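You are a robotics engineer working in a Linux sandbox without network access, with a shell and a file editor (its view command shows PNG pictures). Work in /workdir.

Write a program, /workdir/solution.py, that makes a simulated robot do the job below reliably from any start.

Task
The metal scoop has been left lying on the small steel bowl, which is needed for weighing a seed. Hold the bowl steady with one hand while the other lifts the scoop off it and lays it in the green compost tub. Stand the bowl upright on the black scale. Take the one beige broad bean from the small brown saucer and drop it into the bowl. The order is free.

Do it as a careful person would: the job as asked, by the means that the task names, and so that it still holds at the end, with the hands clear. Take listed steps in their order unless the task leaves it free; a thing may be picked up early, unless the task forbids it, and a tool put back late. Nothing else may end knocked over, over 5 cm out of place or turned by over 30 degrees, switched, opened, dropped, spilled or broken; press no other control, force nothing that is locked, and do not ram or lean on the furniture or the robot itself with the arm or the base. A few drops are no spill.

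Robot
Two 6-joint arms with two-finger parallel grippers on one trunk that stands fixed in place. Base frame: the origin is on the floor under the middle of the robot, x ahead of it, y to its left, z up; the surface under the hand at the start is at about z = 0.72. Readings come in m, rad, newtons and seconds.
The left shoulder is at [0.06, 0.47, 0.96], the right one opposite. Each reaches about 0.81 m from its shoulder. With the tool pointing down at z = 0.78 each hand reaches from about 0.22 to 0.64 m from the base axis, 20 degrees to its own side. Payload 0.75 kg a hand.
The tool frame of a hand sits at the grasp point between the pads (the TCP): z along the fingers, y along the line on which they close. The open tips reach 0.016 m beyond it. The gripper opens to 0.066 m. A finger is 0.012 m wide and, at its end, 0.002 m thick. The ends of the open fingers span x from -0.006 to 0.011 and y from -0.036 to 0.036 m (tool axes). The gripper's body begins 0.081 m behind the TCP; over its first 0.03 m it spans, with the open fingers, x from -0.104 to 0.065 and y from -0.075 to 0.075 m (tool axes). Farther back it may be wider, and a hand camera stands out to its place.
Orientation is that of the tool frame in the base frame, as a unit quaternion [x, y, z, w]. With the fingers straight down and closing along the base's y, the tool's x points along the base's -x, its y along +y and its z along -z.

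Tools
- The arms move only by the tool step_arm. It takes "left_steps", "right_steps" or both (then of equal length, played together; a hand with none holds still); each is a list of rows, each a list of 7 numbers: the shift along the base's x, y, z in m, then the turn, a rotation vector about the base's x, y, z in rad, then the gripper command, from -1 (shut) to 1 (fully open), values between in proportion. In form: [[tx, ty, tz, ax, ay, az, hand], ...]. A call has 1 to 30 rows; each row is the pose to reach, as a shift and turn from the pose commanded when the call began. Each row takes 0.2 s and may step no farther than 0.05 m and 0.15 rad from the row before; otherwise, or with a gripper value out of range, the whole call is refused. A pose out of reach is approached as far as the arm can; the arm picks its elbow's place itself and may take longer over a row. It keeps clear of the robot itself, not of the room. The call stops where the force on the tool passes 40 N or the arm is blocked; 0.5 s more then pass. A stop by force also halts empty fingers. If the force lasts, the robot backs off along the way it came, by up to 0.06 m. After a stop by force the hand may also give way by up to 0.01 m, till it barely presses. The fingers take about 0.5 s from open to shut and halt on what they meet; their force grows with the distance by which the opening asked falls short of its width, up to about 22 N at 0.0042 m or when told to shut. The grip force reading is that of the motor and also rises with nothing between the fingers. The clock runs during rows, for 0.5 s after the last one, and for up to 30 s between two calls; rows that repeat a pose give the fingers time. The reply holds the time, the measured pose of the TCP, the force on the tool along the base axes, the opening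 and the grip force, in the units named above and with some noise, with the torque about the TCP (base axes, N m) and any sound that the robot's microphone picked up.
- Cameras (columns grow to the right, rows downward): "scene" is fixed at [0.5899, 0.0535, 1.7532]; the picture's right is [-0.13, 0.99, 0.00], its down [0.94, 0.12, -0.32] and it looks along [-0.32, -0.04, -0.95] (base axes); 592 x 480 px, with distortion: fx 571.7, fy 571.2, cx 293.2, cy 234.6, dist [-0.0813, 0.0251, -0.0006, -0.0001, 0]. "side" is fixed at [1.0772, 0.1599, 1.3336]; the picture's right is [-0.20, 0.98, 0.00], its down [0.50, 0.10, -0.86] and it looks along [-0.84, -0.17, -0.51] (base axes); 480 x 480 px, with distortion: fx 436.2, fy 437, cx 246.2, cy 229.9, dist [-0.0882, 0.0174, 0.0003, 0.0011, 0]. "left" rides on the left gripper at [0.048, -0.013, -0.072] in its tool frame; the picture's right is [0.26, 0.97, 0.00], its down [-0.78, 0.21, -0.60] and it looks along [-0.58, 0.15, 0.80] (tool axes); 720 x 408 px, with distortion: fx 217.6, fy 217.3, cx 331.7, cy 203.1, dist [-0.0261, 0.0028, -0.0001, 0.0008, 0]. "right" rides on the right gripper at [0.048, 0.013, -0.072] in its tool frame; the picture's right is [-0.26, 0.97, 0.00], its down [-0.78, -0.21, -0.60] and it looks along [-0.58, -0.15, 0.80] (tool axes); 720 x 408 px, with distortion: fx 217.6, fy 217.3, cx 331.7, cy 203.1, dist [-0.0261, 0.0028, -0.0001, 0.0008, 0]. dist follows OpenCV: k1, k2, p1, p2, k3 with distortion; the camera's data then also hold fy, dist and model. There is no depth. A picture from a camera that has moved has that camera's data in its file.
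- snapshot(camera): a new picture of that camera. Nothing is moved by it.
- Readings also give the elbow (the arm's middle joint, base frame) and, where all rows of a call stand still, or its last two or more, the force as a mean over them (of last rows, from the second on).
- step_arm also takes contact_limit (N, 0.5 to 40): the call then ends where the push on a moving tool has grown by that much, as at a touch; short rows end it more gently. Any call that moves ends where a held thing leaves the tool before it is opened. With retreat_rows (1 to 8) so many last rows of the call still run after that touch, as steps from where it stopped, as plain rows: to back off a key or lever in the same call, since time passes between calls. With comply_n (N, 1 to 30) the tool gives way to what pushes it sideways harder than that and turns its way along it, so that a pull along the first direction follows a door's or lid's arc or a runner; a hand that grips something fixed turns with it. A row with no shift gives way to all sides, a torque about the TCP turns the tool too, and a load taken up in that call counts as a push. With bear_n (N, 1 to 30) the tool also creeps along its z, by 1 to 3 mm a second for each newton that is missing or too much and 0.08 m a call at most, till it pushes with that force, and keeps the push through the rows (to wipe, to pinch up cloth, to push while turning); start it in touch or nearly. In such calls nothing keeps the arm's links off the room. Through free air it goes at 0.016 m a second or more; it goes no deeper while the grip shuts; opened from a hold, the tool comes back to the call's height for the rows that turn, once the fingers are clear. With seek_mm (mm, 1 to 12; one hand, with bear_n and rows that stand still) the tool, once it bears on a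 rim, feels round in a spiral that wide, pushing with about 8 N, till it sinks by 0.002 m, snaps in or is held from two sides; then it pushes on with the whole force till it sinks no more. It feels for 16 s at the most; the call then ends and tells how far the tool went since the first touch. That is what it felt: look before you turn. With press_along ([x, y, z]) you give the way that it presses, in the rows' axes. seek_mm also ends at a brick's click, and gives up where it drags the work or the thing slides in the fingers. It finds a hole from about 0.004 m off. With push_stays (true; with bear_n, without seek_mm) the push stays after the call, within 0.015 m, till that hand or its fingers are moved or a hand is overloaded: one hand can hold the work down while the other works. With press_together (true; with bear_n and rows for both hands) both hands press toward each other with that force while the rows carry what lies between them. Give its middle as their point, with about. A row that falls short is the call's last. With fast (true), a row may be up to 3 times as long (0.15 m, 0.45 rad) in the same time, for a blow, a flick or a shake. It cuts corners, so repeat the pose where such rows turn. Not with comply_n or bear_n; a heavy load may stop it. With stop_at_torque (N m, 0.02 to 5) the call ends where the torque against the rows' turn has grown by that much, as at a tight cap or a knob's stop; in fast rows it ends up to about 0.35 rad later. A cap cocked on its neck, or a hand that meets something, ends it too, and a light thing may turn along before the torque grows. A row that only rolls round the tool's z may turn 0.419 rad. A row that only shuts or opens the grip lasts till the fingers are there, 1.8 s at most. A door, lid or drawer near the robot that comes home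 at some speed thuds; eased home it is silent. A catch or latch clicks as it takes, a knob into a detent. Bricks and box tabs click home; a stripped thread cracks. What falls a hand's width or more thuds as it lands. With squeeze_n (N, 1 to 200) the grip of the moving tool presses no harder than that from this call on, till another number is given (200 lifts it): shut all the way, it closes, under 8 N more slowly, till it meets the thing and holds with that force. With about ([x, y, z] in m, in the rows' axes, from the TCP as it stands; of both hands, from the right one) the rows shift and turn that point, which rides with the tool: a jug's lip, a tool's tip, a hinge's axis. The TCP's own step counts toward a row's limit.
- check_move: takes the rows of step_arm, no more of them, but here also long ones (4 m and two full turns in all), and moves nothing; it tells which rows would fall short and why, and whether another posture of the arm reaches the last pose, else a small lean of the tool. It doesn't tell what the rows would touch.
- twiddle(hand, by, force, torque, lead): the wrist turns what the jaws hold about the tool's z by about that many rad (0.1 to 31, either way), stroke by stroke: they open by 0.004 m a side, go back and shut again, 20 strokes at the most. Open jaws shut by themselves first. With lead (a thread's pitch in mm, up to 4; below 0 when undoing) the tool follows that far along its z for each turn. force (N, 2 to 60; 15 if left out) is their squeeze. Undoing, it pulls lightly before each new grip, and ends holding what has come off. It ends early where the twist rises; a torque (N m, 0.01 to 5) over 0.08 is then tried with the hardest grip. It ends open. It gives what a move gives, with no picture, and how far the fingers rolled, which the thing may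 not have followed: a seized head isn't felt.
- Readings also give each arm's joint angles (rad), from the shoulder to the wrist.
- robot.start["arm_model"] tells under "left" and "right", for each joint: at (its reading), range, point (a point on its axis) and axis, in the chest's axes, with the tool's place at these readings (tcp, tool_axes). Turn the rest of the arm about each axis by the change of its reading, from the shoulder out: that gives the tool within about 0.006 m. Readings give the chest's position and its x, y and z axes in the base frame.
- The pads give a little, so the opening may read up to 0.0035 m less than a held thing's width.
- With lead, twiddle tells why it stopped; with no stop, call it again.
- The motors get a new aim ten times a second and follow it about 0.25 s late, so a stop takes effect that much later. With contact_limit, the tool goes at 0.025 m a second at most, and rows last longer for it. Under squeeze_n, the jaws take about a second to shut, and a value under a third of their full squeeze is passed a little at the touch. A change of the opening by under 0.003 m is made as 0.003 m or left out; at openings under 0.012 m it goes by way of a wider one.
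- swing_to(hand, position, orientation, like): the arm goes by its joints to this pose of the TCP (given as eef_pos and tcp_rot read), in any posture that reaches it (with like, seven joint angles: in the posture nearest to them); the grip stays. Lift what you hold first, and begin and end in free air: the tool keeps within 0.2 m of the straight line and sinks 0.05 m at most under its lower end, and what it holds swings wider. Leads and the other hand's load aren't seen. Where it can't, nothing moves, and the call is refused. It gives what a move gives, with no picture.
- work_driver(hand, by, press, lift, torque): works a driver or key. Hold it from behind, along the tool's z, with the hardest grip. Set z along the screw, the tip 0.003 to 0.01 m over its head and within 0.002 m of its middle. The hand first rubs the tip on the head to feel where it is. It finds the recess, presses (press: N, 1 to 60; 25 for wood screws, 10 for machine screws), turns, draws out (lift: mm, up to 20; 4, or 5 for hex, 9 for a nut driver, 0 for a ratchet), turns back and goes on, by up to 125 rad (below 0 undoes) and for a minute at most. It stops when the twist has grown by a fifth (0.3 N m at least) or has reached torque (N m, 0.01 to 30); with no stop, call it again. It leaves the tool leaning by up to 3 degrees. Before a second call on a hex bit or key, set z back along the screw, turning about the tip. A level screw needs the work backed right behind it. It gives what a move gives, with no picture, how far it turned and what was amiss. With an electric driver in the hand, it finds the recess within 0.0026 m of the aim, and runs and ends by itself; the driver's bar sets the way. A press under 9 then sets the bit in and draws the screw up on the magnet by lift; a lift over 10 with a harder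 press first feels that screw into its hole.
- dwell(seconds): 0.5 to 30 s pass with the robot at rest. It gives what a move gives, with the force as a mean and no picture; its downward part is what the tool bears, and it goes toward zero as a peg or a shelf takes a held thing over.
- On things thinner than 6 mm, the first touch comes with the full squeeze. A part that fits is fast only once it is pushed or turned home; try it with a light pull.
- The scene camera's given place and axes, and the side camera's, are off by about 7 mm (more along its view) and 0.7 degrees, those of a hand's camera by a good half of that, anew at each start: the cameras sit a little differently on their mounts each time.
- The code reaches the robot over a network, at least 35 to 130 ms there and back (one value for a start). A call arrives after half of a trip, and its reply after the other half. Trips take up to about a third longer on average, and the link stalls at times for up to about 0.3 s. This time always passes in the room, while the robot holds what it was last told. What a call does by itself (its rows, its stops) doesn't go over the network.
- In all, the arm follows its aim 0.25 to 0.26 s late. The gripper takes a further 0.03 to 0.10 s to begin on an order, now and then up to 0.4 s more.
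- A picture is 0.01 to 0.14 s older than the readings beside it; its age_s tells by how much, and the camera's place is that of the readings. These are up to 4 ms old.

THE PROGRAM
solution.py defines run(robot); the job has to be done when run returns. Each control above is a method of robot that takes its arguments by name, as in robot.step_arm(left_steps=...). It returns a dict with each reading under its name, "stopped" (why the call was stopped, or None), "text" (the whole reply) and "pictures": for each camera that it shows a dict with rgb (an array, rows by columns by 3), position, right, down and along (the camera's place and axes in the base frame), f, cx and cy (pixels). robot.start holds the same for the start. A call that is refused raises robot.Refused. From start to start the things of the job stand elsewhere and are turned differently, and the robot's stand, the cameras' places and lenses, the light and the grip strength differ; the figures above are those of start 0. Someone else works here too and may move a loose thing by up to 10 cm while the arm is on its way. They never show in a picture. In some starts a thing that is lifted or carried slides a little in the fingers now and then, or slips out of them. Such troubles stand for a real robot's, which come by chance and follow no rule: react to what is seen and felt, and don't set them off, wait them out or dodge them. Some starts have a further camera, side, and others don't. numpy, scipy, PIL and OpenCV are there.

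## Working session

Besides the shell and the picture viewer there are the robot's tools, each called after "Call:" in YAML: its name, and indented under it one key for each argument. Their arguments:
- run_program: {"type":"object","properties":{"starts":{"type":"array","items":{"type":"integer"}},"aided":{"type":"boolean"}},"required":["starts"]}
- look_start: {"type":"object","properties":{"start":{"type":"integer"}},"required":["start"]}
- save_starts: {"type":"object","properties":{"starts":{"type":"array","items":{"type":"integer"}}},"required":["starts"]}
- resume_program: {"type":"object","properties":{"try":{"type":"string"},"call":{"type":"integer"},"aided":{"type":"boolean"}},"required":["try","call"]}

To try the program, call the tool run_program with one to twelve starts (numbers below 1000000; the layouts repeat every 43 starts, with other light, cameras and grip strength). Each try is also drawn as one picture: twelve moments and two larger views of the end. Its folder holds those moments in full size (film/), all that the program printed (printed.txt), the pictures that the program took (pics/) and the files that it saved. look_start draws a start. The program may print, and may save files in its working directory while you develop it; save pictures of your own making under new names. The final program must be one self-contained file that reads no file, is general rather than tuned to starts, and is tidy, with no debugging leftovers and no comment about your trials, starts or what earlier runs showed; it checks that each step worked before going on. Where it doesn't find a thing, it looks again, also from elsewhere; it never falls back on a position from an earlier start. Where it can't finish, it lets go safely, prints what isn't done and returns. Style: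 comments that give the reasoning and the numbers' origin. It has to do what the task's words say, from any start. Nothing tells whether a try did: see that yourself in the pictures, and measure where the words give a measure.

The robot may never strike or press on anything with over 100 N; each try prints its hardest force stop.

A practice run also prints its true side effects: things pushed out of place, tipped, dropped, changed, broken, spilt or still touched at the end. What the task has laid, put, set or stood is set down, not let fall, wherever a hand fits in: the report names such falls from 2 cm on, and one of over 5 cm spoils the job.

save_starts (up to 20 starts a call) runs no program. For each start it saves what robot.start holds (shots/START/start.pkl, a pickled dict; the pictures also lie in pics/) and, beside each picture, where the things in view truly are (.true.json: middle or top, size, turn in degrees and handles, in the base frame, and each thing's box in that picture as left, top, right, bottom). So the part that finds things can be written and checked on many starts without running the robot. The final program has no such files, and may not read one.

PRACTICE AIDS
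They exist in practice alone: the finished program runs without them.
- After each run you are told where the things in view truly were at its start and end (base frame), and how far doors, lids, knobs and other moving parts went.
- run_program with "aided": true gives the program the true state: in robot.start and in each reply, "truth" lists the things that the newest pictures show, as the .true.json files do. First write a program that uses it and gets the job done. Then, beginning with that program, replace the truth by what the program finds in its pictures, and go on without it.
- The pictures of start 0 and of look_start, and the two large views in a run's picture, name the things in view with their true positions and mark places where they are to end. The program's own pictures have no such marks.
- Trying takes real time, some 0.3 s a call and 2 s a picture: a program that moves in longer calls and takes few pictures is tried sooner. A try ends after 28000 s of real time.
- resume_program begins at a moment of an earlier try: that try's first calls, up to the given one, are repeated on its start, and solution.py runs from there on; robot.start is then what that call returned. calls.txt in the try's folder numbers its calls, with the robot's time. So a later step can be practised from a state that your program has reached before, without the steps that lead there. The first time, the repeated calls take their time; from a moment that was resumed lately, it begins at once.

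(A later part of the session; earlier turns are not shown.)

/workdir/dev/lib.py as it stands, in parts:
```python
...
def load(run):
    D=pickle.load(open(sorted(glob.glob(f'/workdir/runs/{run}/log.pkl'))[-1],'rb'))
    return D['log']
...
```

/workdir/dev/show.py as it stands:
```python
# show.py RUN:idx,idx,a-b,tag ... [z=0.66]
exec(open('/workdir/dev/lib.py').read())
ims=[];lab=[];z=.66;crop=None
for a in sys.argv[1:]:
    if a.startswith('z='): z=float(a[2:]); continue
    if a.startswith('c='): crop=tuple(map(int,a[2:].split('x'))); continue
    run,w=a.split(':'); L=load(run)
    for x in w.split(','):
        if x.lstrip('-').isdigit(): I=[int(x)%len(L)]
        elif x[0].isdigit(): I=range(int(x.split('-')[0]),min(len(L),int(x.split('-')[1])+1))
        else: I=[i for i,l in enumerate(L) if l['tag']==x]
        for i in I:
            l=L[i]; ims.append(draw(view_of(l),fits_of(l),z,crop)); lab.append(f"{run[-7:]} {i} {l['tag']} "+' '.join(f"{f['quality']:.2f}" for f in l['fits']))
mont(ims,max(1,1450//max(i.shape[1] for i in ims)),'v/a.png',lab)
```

```bash
cd /workdir; cut -c1-200 runs/010_start25/out.txt | tail -n 22; tail -n 14 runs/010_start12/out.txt | cut -c1-400; grep -A1 -E "scooplift2|intub0|bowllift|onscale|SCOOP|BOWL|probe" runs/010_start1/out.txt | cut -c1-200; python dev/show.py 010_start25:5-10
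```

```text
  r t=14 to [ 382.4 -310.7 1020. ] err [-1.1  3.4 -1.4] deg [ 0.1 -0.2  0.1] way [-1  1 -1 -1 -1 -1] q [0.47, 0.01, 1.7, 0.0, 1.43, 0.47] Fz -3.4 gap 65.9
 [3] look right shift [ 0.2  3.3 -0.4] cq 0.60
     SCALE [ 421.2 -262.4  716.7] yaw -2 tip [1.5 1.3] q 0.75 s 0.85 off [-3.8 37.6 -3.3] trueyaw -90.0
 [4] look scene
     STACK [464.2 -56.6 715.3] yaw 89 tip [ 0. -0.] q 0.57 s 1.00 off [ 9.2 -6.6 -4.7] trueyaw -90.0
  r t=18 to [ 388.2  -87.  1020. ] err [ 4.3 -0.5 -6.9] deg [-0.5  0.  -0.3] way [ 1  1 -1 -1  1  1] q [0.86, 0.56, 0.91, -0.0, 1.68, 0.86] Fz -8.6 gap 65.9
 [5] look right shift [ 0.2  3.3 -0.2] cq 0.63
     STACK [445.7 -31.9 719.9] yaw 88 tip [3.  2.4] q 0.58 s 0.95 off [-9.3 18.1 -0.1] trueyaw -90.0
  r t=26 to [355.7 -47.8 882.2] err [-2.7 -4.7 -3.6] deg [-0.9  1.7  0.5] way [ 1  1  1 -1 -1 -1] q [1.01, 0.46, 1.57, -0.18, 0.84, -0.44] Fz 5.7 gap 14.8
 [6] look right shift [ 0.3  3.3 -0.1] cq 0.68
     STACK [448.9 -54.1 716.3] yaw 84 tip [3.5 3.2] q 0.53 s 0.74 off [-6.1 -4.1 -3.7] trueyaw -90.0
  r t=29 to [376.9 -55.3 822.3] err [2.2 3.  3.9] deg [0.6 0.  0. ] way [-1  1 -1 -1 -1  1] q [0.97, 0.58, 1.57, -0.21, 0.69, -0.37] Fz 4.7 gap 14.8
 [7] look right shift [ 0.2  3.3 -0.1] cq 0.68
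     STACK [452.  -58.1 718.1] yaw 85 tip [4.7 3. ] q 0.55 s 0.71 off [-3.  -8.1 -1.9] trueyaw -90.0
  r t=32 to [390.  -54.4 789.9] err [-3.3 -1.9 -2.6] deg [-0.6  0.1  0.1] way [-1  1  1 -1 -1 -1] q [0.95, 0.65, 1.58, -0.23, 0.6, -0.37] Fz 5.9 gap 14.8
 [8] look right shift [ 0.2  3.3 -0.2] cq 0.66
     STACK [454.  -59.9 718.1] yaw 86 tip [5.5 2.1] q 0.52 s 0.65 off [-1.  -9.9 -1.9] trueyaw -90.0
  r t=35 to [398.8 -53.1 767.3] err [ 3.2  5.8 14.9] deg [ 1.3 -1.   0.6] way [-1  1 -1 -1 -1 -1] q [0.93, 0.68, 1.56, -0.23, 0.52, -0.41] Fz 17.0 gap 14.8
 [9] bowl0 right shift [ 0.2  3.3 -0.2] cq 0.66
     gap 14.8 | dish [467. -43. 743.] y-92 t0 | scoop [466. -52. 778.] y-92 t9 | bean [ 330. -150.  727.] y-90 t0
 [10] bowlheld right shift [ 0.2  3.3 -0.2] cq 0.66
     gap 0.0 | dish [475. -37. 743.] y-87 t0 | scoop [488. -47. 779.] y-72 t17 | bean [ 330. -150.  727.] y-90 t0
  r t=126 to [ 291.5 -188.3  824.1] err [ 0.7  0.6 -0.1] deg [0.  0.1 0.2] way [ 1 -1 -1  1  1 -1] q [1.07, 0.28, 2.12, -0.53, 0.74, 0.67] Fz -10.8 gap 17.9
  r t=128 to [ 292.2 -187.7  890. ] err [0.3 0.8 0.2] deg [-0.   0.   0.1] way [ 1 -1 -1  1  1 -1] q [1.07, 0.13, 2.05, -0.44, 0.93, 0.53] Fz -9.8 gap 17.9
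  r t=132 to [ 290.6 -231.7 1020. ] err [1.4 1.  0.9] deg [-1.  -0.6 -1.1] way [-1 -1 -1  1  1  1] q [0.81, -0.07, 1.79, -0.02, 1.43, 0.83] Fz -9.4 gap 65.9
 [34] look right shift [-4.5  2.2  2.8] cq 0.65
     BOWL_ON_SCALE [ 342.9 -238.1  744.8] yaw -0 tip [ 0.2 -1.8] q 0.67 s 1.00 off [-3.1  8.9  6.8] trueyaw -139.0
 [35] look scene
     SAUCER [ 223.3 -109.3  717.2] yaw 0 tip [0. 0.] q 0.62 s 1.00 off [-6.7 -9.3 -2.8] trueyaw -90.0
  r t=135 to [ 173.3 -109.3 1020. ] err [ 1.9 -0.4 -1.6] deg [-0.3 -0.2 -0.5] way [ 1  1 -1  1  1  1] q [1.26, 0.07, 1.62, -0.0, 1.45, 1.27] Fz -6.7 gap 65.9
 [36] look right shift [-4.5  2.2  2.8] cq 0.66
     SAUCER [231.6 -82.8 714.9] yaw 0 tip [-0.2  0.1] q 0.62 s 1.00 off [ 1.6 17.2 -5.1] trueyaw -90.0
  r t=141 to [198.9 -79.1 850.9] err [-2.2 -7.2  7.8] deg [ 0.1  2.  -4.9] way [ 1  1  1 -1 -1 -1] q [1.33, 0.33, 1.85, -0.25, 0.95, -0.01] Fz 4.7 gap 25.9
 [37] look right shift [-4.6  2.1  3. ] cq 0.70
     SAUCER [226.3 -87.5 717.3] yaw 0 tip [0.7 0.3] q 0.75 s 0.92 off [-3.7 12.5 -2.7] trueyaw -90.0
     BEAN [228.7 -86.4 721.6] yaw -90 tip [0.7 0.3] q 0.62 s 1.00 off [-1.3 13.6 -2.4] trueyaw -90.0
 probe [[1, 1, 1, 1, 1], [1, 1, 1, 1, 1]]
  l t=54 to [484.7  45.6 810.5] err [-0.5  0.6 -1.1] deg [ 0.1  0.3 -0.2] way [ 1  1 -1 -1  1 -1] q [0.62, 0.92, 1.04, 0.59, 1.04, -1.43] Fz 3.2 gap 21.8
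--
     SCOOP [463.4  91.7 863.4] yaw 78 tip [ -2.5 -10. ] q 0.59 s 0.33 off [-2.6 -5.3 47.4] trueyaw -98.0
 [18] scooplift2 left shift [-1.9 -0.2  2.3] cq 0.61
     gap 2.4 | dish [454.  52. 745.] y-87 t2 | scoop [466.  97. 860.] y-98 t15 | bean [330. -50. 727.] y-90 t0 | thought [469.1  90.3 858. ] y80 pitch 9
--
     SCOOP [392.8 335.5 877.7] yaw 25 tip [-1.1  1. ] q 0.38 s 0.34 off [-11.2  -9.5  46.7] trueyaw -151.0
 [21] look left shift [-1.9 -0.2  2.3] cq 0.61
--
 [23] intub0 left shift [-1.9 -0.2  2.3] cq 0.61
     gap 2.0 | dish [454.  53. 745.] y-87 t2 | scoop [413. 352. 804.] y-146 t19 | bean [330. -50. 727.] y-90 t0 | thought [402.1 341.1 796.2] y30 pitch 15
--
     BOWL [451.2  62.5 762.6] yaw 98 tip [-1.  -1.8] q 0.63 s 0.63 off [-2.8 10.5  4.6] trueyaw -86.0
 [29] bowllift right shift [ 0.3  3.  -0.9] cq 0.73
     gap 2.0 | dish [454.  52. 784.] y-86 t2 | scoop [417. 351. 762.] y-147 t14 | bean [330. -50. 727.] y-90 t0 | thought [452.6  61.7 764.3] y98 pitch -2
--
 [32] onscale right shift [ 0.3  3.  -0.9] cq 0.73
     gap 2.0 | dish [ 443. -199.  761.] y-136 t0 | scoop [417. 351. 762.] y-147 t14 | bean [330. -50. 727.] y-90 t0 | thought [ 441.7 -190.4  736.5] y49 pitch 0
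--
     BOWL_ON_SCALE [ 441.4 -190.   744.1] yaw -0 tip [ 1.  -0.7] q 0.56 s 1.00 off [-1.6  9.   6.1] trueyaw -136.0
 [35] look scene
--
     BOWL_ON_SCALE [ 443.7 -195.9  740.9] yaw -0 tip [ 1.5 -1.1] q 0.64 s 0.82 off [0.7 3.1 2.9] trueyaw -136.0
  r t=171 to [ 442.9 -193.6  814.9] err [-0.  -0.3  0. ] deg [ 0.2  0.1 -0.3] way [-1  1  1 -1 -1  1] q [0.62, 0.58, 1.57, 0.02, 0.96, -0.96] Fz 6.1 gap 14.3
--
     BOWL_ON_SCALE [ 441.8 -195.8  738.4] yaw -0 tip [ 1.6 -1.9] q 0.62 s 0.72 off [-1.2  3.2  0.4] trueyaw -136.0
  r t=174 to [ 441.8 -192.4  772.4] err [-1.7 -0.2  2.1] deg [-0.1  0.5  0.3] way [ 1  1  1 -1 -1  1] q [0.63, 0.65, 1.59, 0.01, 0.86, -0.96] Fz 6.9 gap 14.3
--
     BOWL_ON_SCALE [ 440.7 -195.5  739.4] yaw -0 tip [ 1.3 -2.3] q 0.63 s 0.86 off [-2.3  3.5  1.4] trueyaw -136.0
     BEAN [ 437.8 -197.9  741.4] yaw 84 tip [ 1.3 -2.3] q 0.77 s 1.00 off [-2.2  4.1 -0.6] trueyaw -98.0
```

View /workdir/v/a.png

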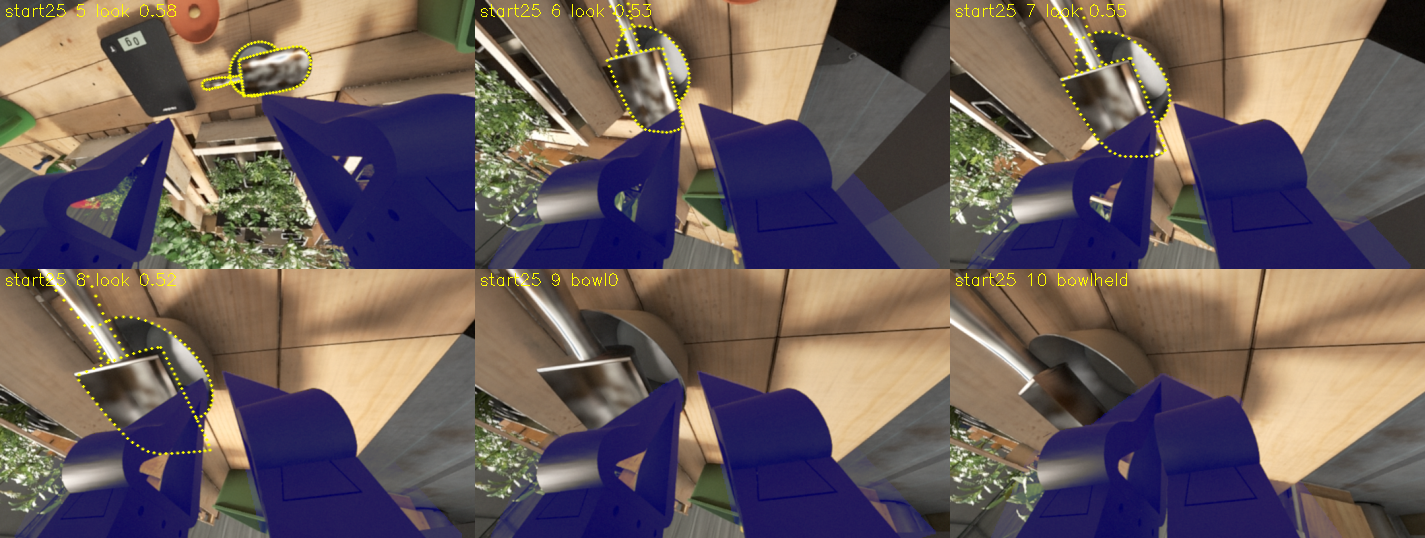

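```bash
cd /workdir && sed -n '/\[5\]/,/\[17\]/p' runs/010_start1/out.txt | cut -c1-190; cat > dev/lag.py <<'EOF'
import pickle,glob,numpy as np,sys
np.set_printoptions(precision=1,suppress=True,linewidth=200)
fs=[f for g in sys.argv[1:] for f in glob.glob(f'/workdir/runs/{g}/log.pkl')]
for j in range(6):
    C=[];res=[];inn=[]
    for f in fs:
        D=pickle.load(open(f,'rb'))['learnt']
        for side in('left','right'):
            d=[x for x in D if x['side']==side]
            if len(d)<12: continue
            X=np.array([x['terms'][j] for x in d]); y=np.array([x['lag'][j] for x in d])
            lam=np.diag([1e-3,3e-2,3e-2,3e-2]); c=np.linalg.solve(X.T@X+lam@lam,X.T@y); C.append(c); res+=list(y-X@c); inn+=[(x['q']-x['got'])[j] for x in d]
            if j in(1,2) and len(fs)<6: print('   ',j,f[-22:-8],side,c*1000,len(d))
    print(j,'mean',np.mean(C,0)*1000,'sd',np.std(C,0)*1000,'res',round(np.std(res)*1000,1),'innov',round(np.std(inn)*1000,1))
EOF
python dev/lag.py '009*' '010*'
```

```text
 [5] look right shift [ 0.4  3.  -0.9] cq 0.77
     STACK [447.   66.9 720.2] yaw 94 tip [ 0.1 -0.1] q 0.55 s 0.72 off [-8.  16.9  0.2] trueyaw -90.0
  r t=27 to [353.6  46.9 881.7] err [-2.2 -6.1 -7.6] deg [-2.   1.7 -0. ] way [ 1  1  1 -1 -1 -1] q [1.12, 0.75, 1.07, -0.23, 1.08, -0.46] Fz 5.8 gap 15.3
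 [6] look right shift [ 0.4  3.1 -0.9] cq 0.77
     STACK [449.9  62.1 722.1] yaw 94 tip [ 0.6 -0.5] q 0.54 s 0.75 off [-5.1 12.1  2.1] trueyaw -90.0
  r t=30 to [375.1  50.6 827.2] err [1.7 2.2 4. ] deg [ 0.6  0.3 -0. ] way [-1  1 -1 -1 -1  1] q [1.09, 0.85, 1.05, -0.24, 0.94, -0.46] Fz 3.1 gap 15.3
 [7] look right shift [ 0.4  3.  -0.9] cq 0.75
     STACK [449.9  59.7 720.2] yaw 95 tip [ 1.2 -1.7] q 0.57 s 0.72 off [-5.1  9.7  0.2] trueyaw -90.0
  r t=33 to [386.1  53.5 791.6] err [-1.4  0.8  0.1] deg [0.4 0.1 0.1] way [-1  1 -1 -1 -1  1] q [1.08, 0.92, 1.06, -0.28, 0.84, -0.44] Fz 4.2 gap 15.3
 [8] look right shift [ 0.3  3.  -0.9] cq 0.73
     STACK [451.   60.5 719.9] yaw 97 tip [ 2.  -2.2] q 0.53 s 0.66 off [-4.  10.5 -0.1] trueyaw -90.0
  r t=36 to [395.4  56.7 769.2] err [ 0.3 -0.1  0. ] deg [-0.1 -0.1  0.3] way [-1  1 -1  1 -1 -1] q [1.07, 0.98, 1.03, -0.28, 0.79, -0.49] Fz 5.0 gap 15.3
 [9] bowl0 right shift [ 0.3  3.  -0.9] cq 0.73
     gap 15.3 | dish [455.  50. 743.] y-90 t0 | scoop [455.  41. 778.] y-89 t9 | bean [330. -50. 727.] y-90 t0
 [10] bowlheld right shift [ 0.3  3.  -0.9] cq 0.73
     gap 2.0 | dish [454.  52. 744.] y-87 t2 | scoop [452.  42. 779.] y-88 t9 | bean [330. -50. 727.] y-90 t0
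  l t=44 to [484.3 139.  919.9] err [ -5.8   0.4 -11.5] deg [ 0.3  2.3 -0.3] way [-1  1 -1  1  1 -1] q [0.48, 0.52, 1.45, 0.63, 1.0, -1.25] Fz 1.0 gap 21.8
 [11] look left shift [-1.7 -0.3  2.3] cq 0.62
     STACK [448.7  48.5 721.5] yaw 88 tip [-1.  -3.7] q 0.57 s 0.83 off [-5.3 -3.5  2.5] trueyaw -87.0
  l t=47 to [486.   81.5 863.9] err [-0.1 -1.9 -0.6] deg [-0.2  0.  -0.2] way [ 1  1 -1 -1 -1 -1] q [0.58, 0.71, 1.26, 0.62, 0.97, -1.34] Fz 2.2 gap 21.8
 [12] look left shift [-1.8 -0.2  2.2] cq 0.61
     STACK [449.5  51.  723. ] yaw 88 tip [-1.5 -4.8] q 0.53 s 0.60 off [-4.5 -1.   4. ] trueyaw -87.0
  l t=50 to [484.7  62.6 831.6] err [ 2.   2.  -0.3] deg [ 0.2  0.4 -0. ] way [ 1  1 -1  1 -1 -1] q [0.6, 0.79, 1.24, 0.64, 0.9, -1.36] Fz 3.8 gap 21.8
 [13] look left shift [-1.9 -0.2  2.3] cq 0.61
     STACK [451.5  56.3 726.9] yaw 78 tip [-0.4 -4.4] q 0.42 s 0.45 off [-2.5  4.3  7.9] trueyaw -87.0
 probe [[1, 1, 1, 1, 1], [1, 1, 1, 1, 1]]
  l t=54 to [484.7  45.6 810.5] err [-0.5  0.6 -1.1] deg [ 0.1  0.3 -0.2] way [ 1  1 -1 -1  1 -1] q [0.62, 0.92, 1.04, 0.59, 1.04, -1.43] Fz 3.2 gap 21.8
 [14] scoop0 left shift [-1.9 -0.2  2.3] cq 0.61
     gap 21.8 | dish [454.  52. 744.] y-87 t2 | scoop [452.  42. 779.] y-88 t9 | bean [330. -50. 727.] y-90 t0
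 [15] scoopheld left shift [-1.9 -0.2  2.3] cq 0.61
     gap 2.7 | dish [454.  52. 744.] y-87 t1 | scoop [451.  48. 779.] y-100 t11 | bean [330. -50. 727.] y-90 t0 | thought [451.3  46.4 784.6] y80 pitch 9
  l t=59 to [489.7  50.6 850.5] err [-1.2 -1.2 -2.2] deg [ 0.3  0.4 -0.7] way [-1 -1 -1 -1  1  1] q [0.61, 0.88, 0.99, 0.57, 1.13, -1.38] Fz -10.7 gap 2.4
 [16] scooplift left shift [-1.9 -0.2  2.3] cq 0.61
     gap 2.4 | dish [454.  52. 744.] y-87 t2 | scoop [456.  52. 814.] y-99 t15 | bean [330. -50. 727.] y-90 t0 | thought [455.4  50.8 822.9] y80 pitch 9
  l t=61 to [499.7  95.6 895.5] err [-1.1  0.5 -2.2] deg [0.2 0.2 0.3] way [-1 -1  1 -1  1 -1] q [0.53, 0.74, 1.09, 0.56, 1.19, -1.42] Fz -5.3 gap 2.4
 [17] look left shift [-1.9 -0.2  2.3] cq 0.61
0 mean [5.6 0.  1.8 0. ] sd [1.4 0.  0.8 0. ] res 3.8 innov 4.6
    1 uns/009_start0 left [20.5 92.3 -2.2 49.4] 15
    1 ns/010_start12 left [21.1 82.1  2.  46.8] 15
    1 ns/010_start12 right [27.6 69.1  7.3 31. ] 15
    1 uns/010_start1 left [ 30.3 118.5  -5.1  59.7] 15
    1 uns/010_start1 right [33.9 86.3 18.8 11.2] 27
1 mean [26.6 89.7  4.2 39.6] sd [ 5.2 16.3  8.4 16.9] res 6.1 innov 9.0
    2 uns/009_start0 left [41.  95.9 -5.1 41.1] 15
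    2 ns/010_start12 left [ 42.7 123.  -11.7  71.1] 15
    2 ns/010_start12 right [ -37.2 -140.7   10.5    3.8] 15
    2 uns/010_start1 left [103.6 322.2  -6.2  46. ] 15
    2 uns/010_start1 right [ -33.5 -123.4  -17.9   98. ] 27
2 mean [23.3 55.4 -6.1 52. ] sd [ 53.  171.9   9.5  31.5] res 7.9 innov 8.3
3 mean [ -8.3 239.1   3.6 -45.8] sd [  6.1 335.6   3.6  74.5] res 8.9 innov 10.9
4 mean [ -20.  -218.6    7.4 -255.7] sd [  8.3 198.1   2.4 131.2] res 13.7 innov 12.5
5 mean [8.8 0.4 1.6 0.1] sd [8.6 0.7 2.3 0. ] res 13.5 innov 11.2
```

```bash
cd /workdir && cat build.sh && wc -l src/*.py && cat src/a_head.py src/b_arm.py
```

```text
cd /workdir && cat src/a_head.py src/b_arm.py src/c_shapes.py src/d_view.py src/e_hand.py src/f_job.py src/z_debug.py > solution.py && python -c "import ast;ast.parse(open('solution.py').read())" && wc solution.py
  108 src/a_head.py
  184 src/b_arm.py
   97 src/c_shapes.py
  240 src/d_view.py
  113 src/e_hand.py
  279 src/f_job.py
   60 src/z_debug.py
 1081 total
"""Clear the scoop off the bowl, stand the bowl on the scale and put the bean into it.

The right hand pinches the bowl's rim and keeps it while the left hand pinches the
scoop's side wall, lifts the scoop off and lays it in the tub. The right hand then
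carries the bowl to the scale and fetches the bean.

Lengths are in metres and angles in degrees unless a name says otherwise.
"""
import cv2
import numpy as np
from scipy.spatial.transform import Rotation

UP = np.array([0.0, 0.0, 1.0])
BENCH = 0.72            # height of the bench top
FREE_X = 0.18, 0.58     # its free strip, from the robot's deck to the plant crates


class Trouble(Exception):
    """A step that did not work; the text says what was seen or felt."""


# ---------------------------------------------------------------- geometry

def unit(v):
    v = np.asarray(v, float)
    return v / np.linalg.norm(v, axis=-1, keepdims=True)


def turn(rotvec):
    return Rotation.from_rotvec(rotvec).as_matrix()


def rotvec(matrix):
    return Rotation.from_matrix(matrix).as_rotvec()


def about_z(angle):
    return turn(UP * np.radians(angle))


def heading(azimuth):
    """The level unit vector at this angle from the base's x."""
    return about_z(azimuth)[:, 0]


def azimuth_of(v):
    return np.degrees(np.arctan2(v[1], v[0]))


def wrap(angle, period=360.0):
    return (angle + period / 2) % period - period / 2


def tilt_of(R):
    return np.degrees(np.arccos(min(R[2, 2], 1.0)))


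class Place:
    """Where a thing is: the origin and the axes of its own frame."""

    def __init__(self, p, R):
        self.p, self.R = np.asarray(p, float), R

    @property
    def yaw(self):
        return azimuth_of(self.R[:, 0])

    def of(self, points):
        """Points of this frame in the frame that it stands in."""
        return self.p + np.asarray(points, float) @ self.R.T

    def __matmul__(self, inner):
        return Place(self.of(inner.p), self.R @ inner.R)

    def inverse(self):
        return Place(-self.p @ self.R, self.R.T)

    def moved(self, shift):
        return Place(self.p + shift, self.R)

    def back(self, distance):
        """A hand's pose, drawn back along its fingers."""
        return self.moved(-distance * self.R[:, 2])


def tool_frame(fingers, camera_side):
    """Tool axes with z along `fingers` and x, the camera's side, nearest to `camera_side`."""
    z = unit(fingers)
    x = unit(camera_side - z * (z @ camera_side))
    return np.column_stack([x, np.cross(z, x), z])


def leaning(azimuth, lean, camera_azimuth):
    """A hand that points down, its wrist tipped by `lean` toward `azimuth`."""
    back = UP * np.cos(np.radians(lean)) + heading(azimuth) * np.sin(np.radians(lean))
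    return tool_frame(-back, heading(camera_azimuth))


def astride(outward, slope, lean):
    """A hand astride a wall that flares toward `outward` by `slope`.

    The wrist is tipped along the wall by `lean`, toward the camera's side.
    """
    along = np.cross(UP, outward)
    slope, lean = np.radians([slope, lean])
    wall = UP * np.cos(slope) + outward * np.sin(slope)
    return tool_frame(-(wall * np.cos(lean) + along * np.sin(lean)), along)



# ---------------------------------------------------------------- moving an arm

OPEN = 0.066                            # widest opening of the fingers
TIPS = np.array([0.0034, 0.0, 0.016])   # the middle of the fingertips, in the tool's axes
JOINTS = [0, 1, 3, 4, 5, 6]             # the third of the seven listed joints is fixed


class Arm:
    """One arm, moved along straight lines with its joints' friction made up for.

    A moving joint trails its command: at the shoulder by 1 to 2 cm at the fingertips. The
    lag has four parts: a constant, the sag under the arm's weight, the friction, and the
    friction that this weight adds. Each joint is commanded ahead of its path by that lag,
    and the four parts are learnt from every move (a Kalman filter for each joint).
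    """

    # The parts (rad, and rad per metre of lever) from waist to wrist, as to-and-fro
    # moves measure them, and how far they may be off.
    LAG = np.array([[0, 0, 0.003, 0], [0, 0, 0.005, 0.032], [0, 0, 0.001, 0.03],
                    [0, 0, 0.001, 0.03], [0, 0, 0.002, 0.03], [0, 0, 0.002, 0]], float)
    LAG_DOUBT = np.array([0.02, 0.03, 0.002, 0.008])

    def __init__(self, robot, side):
        self.robot, self.side = robot, side
        start = robot.start
        model = start["arm_model"][side]
        chest, axes = np.array(start["chest position"]), np.array(start["chest axes"])
        self.rest = np.array(model["at"])[JOINTS]
        self.limits = np.array(model["range"])[JOINTS]
        self.points = chest + np.array(model["point"])[JOINTS] @ axes
        self.axes = unit(np.array(model["axis"])[JOINTS] @ axes)
        self.rest_p = chest + np.array(model["tcp"]) @ axes
        self.rest_R = Rotation.from_matrix((np.array(model["tool_axes"]) @ axes).T).as_matrix()
        self.shoulder = self.points[1]
        self.sense(start)
        self.aim = self.pose                # the pose last commanded
        self.opening = OPEN
        self.way = np.zeros(6)              # the way that each joint last turned
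        self.lag = self.LAG.copy()
        self.doubt = np.array([np.diag(self.LAG_DOUBT ** 2)] * 6)

    def sense(self, reply):
        def reading(name):
            return np.array(reply[f"{self.side}_{name}"], float)
        self.pose = Place(reading("eef_pos"), Rotation.from_quat(reading("tcp_rot")).as_matrix())
        self.gap, self.elbow = float(reading("finger_gap")), reading("elbow")
        # The joint readings are coarser than the tool's, so they only seed the angles.
        seed = reading("joint angles")[JOINTS]
        self.q = self.inverse(self.pose, seed, margin=-1.0)
        if self.q is None:
            self.q = seed

    def forward(self, q):
        """The tool's pose and the Jacobian at these joint angles."""
        R, shift = np.eye(3), np.zeros(3)
        axes, points = [], []
        for axis, point, step in zip(self.axes, self.points, turn(self.axes * (q - self.rest)[:, None])):
            axes.append(R @ axis)
            points.append(R @ point + shift)
            shift = shift + R @ (point - step @ point)
            R = R @ step
        p = R @ self.rest_p + shift
        return Place(p, R @ self.rest_R), np.hstack([np.cross(axes, p - np.array(points)), axes]).T

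    def inverse(self, pose, seed, margin=0.06):
        """The joint angles near `seed` for a pose, or None if it is out of their range."""
        q = np.array(seed)
        for _ in range(40):
            at, jacobian = self.forward(q)
            miss = np.r_[pose.p - at.p, rotvec(pose.R @ at.R.T)]
            if np.abs(miss).max() < 2e-5:
                inside = (q > self.limits[:, 0] + margin) & (q < self.limits[:, 1] - margin)
                return q if inside.all() else None
            step = jacobian.T @ np.linalg.solve(jacobian @ jacobian.T + 1e-6 * np.eye(6), miss)
            q += step / max(1.0, np.abs(step).max() / 0.3)
        return None

    def line(self, pose, speed=0.15, q=None):
        """Joint angles, row by row, along the straight line to a pose; None if it has a gap.

        The line starts and ends slowly, since a joint that arrives fast coasts on.
        """
        q = self.q if q is None else q
        start = self.forward(q)[0]
        shift, swing = pose.p - start.p, rotvec(pose.R @ start.R.T)
        seconds = 1.5 * max(np.linalg.norm(shift) / speed, np.linalg.norm(swing) / 0.5)
        path = []
        for share in (1 - np.cos(np.linspace(0, np.pi, int(seconds / 0.2) + 3)[1:])) / 2:
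            before, q = q, self.inverse(Place(start.p + shift * share, turn(swing * share) @ start.R), q)
            if q is None or np.abs(q - before).max() > 0.6:
                return None
            path.append(q)
        return path

    def lag_terms(self, q):
        """What the lag's four parts are multiplied by. The weight acts 12 cm behind the TCP."""
        pose, jacobian = self.forward(q)
        lever = jacobian[2] - np.cross(jacobian[3:].T, 0.12 * pose.R[:, 2])[:, 2]
        return np.column_stack([np.ones(6), lever, self.way, self.way * np.abs(lever)])

    def command_for(self, q):
        return self.forward(q + (self.lag_terms(q) * self.lag).sum(1))[0]

    def play(self, path, learn=True):
        """Follow a path of joint angles."""
        poses, start, peak = [self.aim], self.q, self.q
        for q in path:
            # A joint changes its way only for more than 1 mrad: half a millimetre at most.
            turns = (np.abs(q - peak) > 0.001) & ((q - peak) * self.way <= 0)
            self.way = np.where(turns, np.sign(q - peak), self.way)
            peak = np.where((q - peak) * self.way > 0, q, peak)
            last, pose = poses[-1], self.command_for(q)
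            shift, swing = pose.p - last.p, rotvec(pose.R @ last.R.T)
            # A row may step by 0.05 m and 0.15 rad, and a call has 30 rows.
            rows = int(max(np.linalg.norm(shift) / 0.048, np.linalg.norm(swing) / 0.145)) + 1
            poses += [Place(last.p + shift * k / rows, turn(swing * k / rows) @ last.R) for k in range(1, rows + 1)]
        poses = poses[1:] + [poses[-1]]
        for first in range(0, len(poses), 30):
            self.send(poses[first:first + 30])
        # The constant drifts by about 8 mrad for each radian that the arm travels.
        self.doubt[:, 0, 0] += (0.008 * np.linalg.norm(self.q - start)) ** 2 + 0.0005 ** 2
        if learn:
            terms = self.lag_terms(path[-1])
            LEARN(self, path[-1], terms)
            spread = np.einsum("jab,jb->ja", self.doubt, terms)
            gain = spread / ((spread * terms).sum(1, keepdims=True) + 0.001 ** 2)
            self.lag += gain * (path[-1] - self.q)[:, None]
            self.doubt -= gain[:, :, None] * spread[:, None, :]

    def rows(self, poses):
        hand = 2 * self.opening / OPEN - 1
        steps = [[*(pose.p - self.aim.p).tolist(), *rotvec(pose.R @ self.aim.R.T).tolist(), float(hand)] for pose in poses]
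        return {f"{self.side}_steps": steps}

    def send(self, poses, **options):
        reply = self.robot.step_arm(**self.rows(poses), **options)
        self.sense(reply)
        self.aim = poses[-1]
        TEXT(self, reply)
        # Friction and sag leave the tool 3 cm off its command at most. Beyond that, or after
        # a stop, the robot has given up the command and holds the pose that it got to.
        if reply["stopped"] or np.linalg.norm(self.aim.p - self.pose.p) > 0.06:
            self.aim = self.pose
            self.doubt[:, 0, 0] += 0.02 ** 2
            raise Trouble(f"the {self.side} arm was stopped: {reply['stopped'] or 'it fell short'}")

    def clear_at(self, pose):
        """Whether the arm gets to a pose without meeting the robot itself."""
        return "fall short" not in self.robot.check_move(**self.rows([pose]))["text"]

    def go(self, pose, speed=0.15, learn=True):
        """Go straight to a pose."""
        path = self.line(pose, speed)
        if path is None:
            raise Trouble(f"the {self.side} hand does not reach {np.round(pose.p, 2)}")
        self.play(path, learn)
        MOVE(self, pose)

    def lower(self, pose, beyond):
        """Go down from a pose in 2 mm steps until something bears the hand. Returns whether it does.

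        The arm is soft, about 2 N a millimetre, and its force reading is mostly friction.
        So the touch shows best as the tool falling behind; in free air it lags by 1.5 mm at most.
        """
        least = np.inf
        for depth in np.arange(0.002, beyond + 0.005, 0.002):
            q = self.inverse(pose.moved(-depth * UP), self.q)
            if q is None:
                break
            self.play([q], learn=False)
            behind = self.pose.p[2] - (pose.p[2] - depth)
            LOWER(self, depth, behind)
            if behind - least > 0.003:
                self.send([self.aim.moved(UP * (behind - least - 0.001))] * 2)
                return True
            least = min(least, max(behind, 0.0))
        return False

    def grip(self, opening, squeeze=200):
        """Set the fingers and give them time; 200 N stands for no limit on the squeeze."""
        self.opening = opening
        self.send([self.aim] * 6, squeeze_n=squeeze)
```

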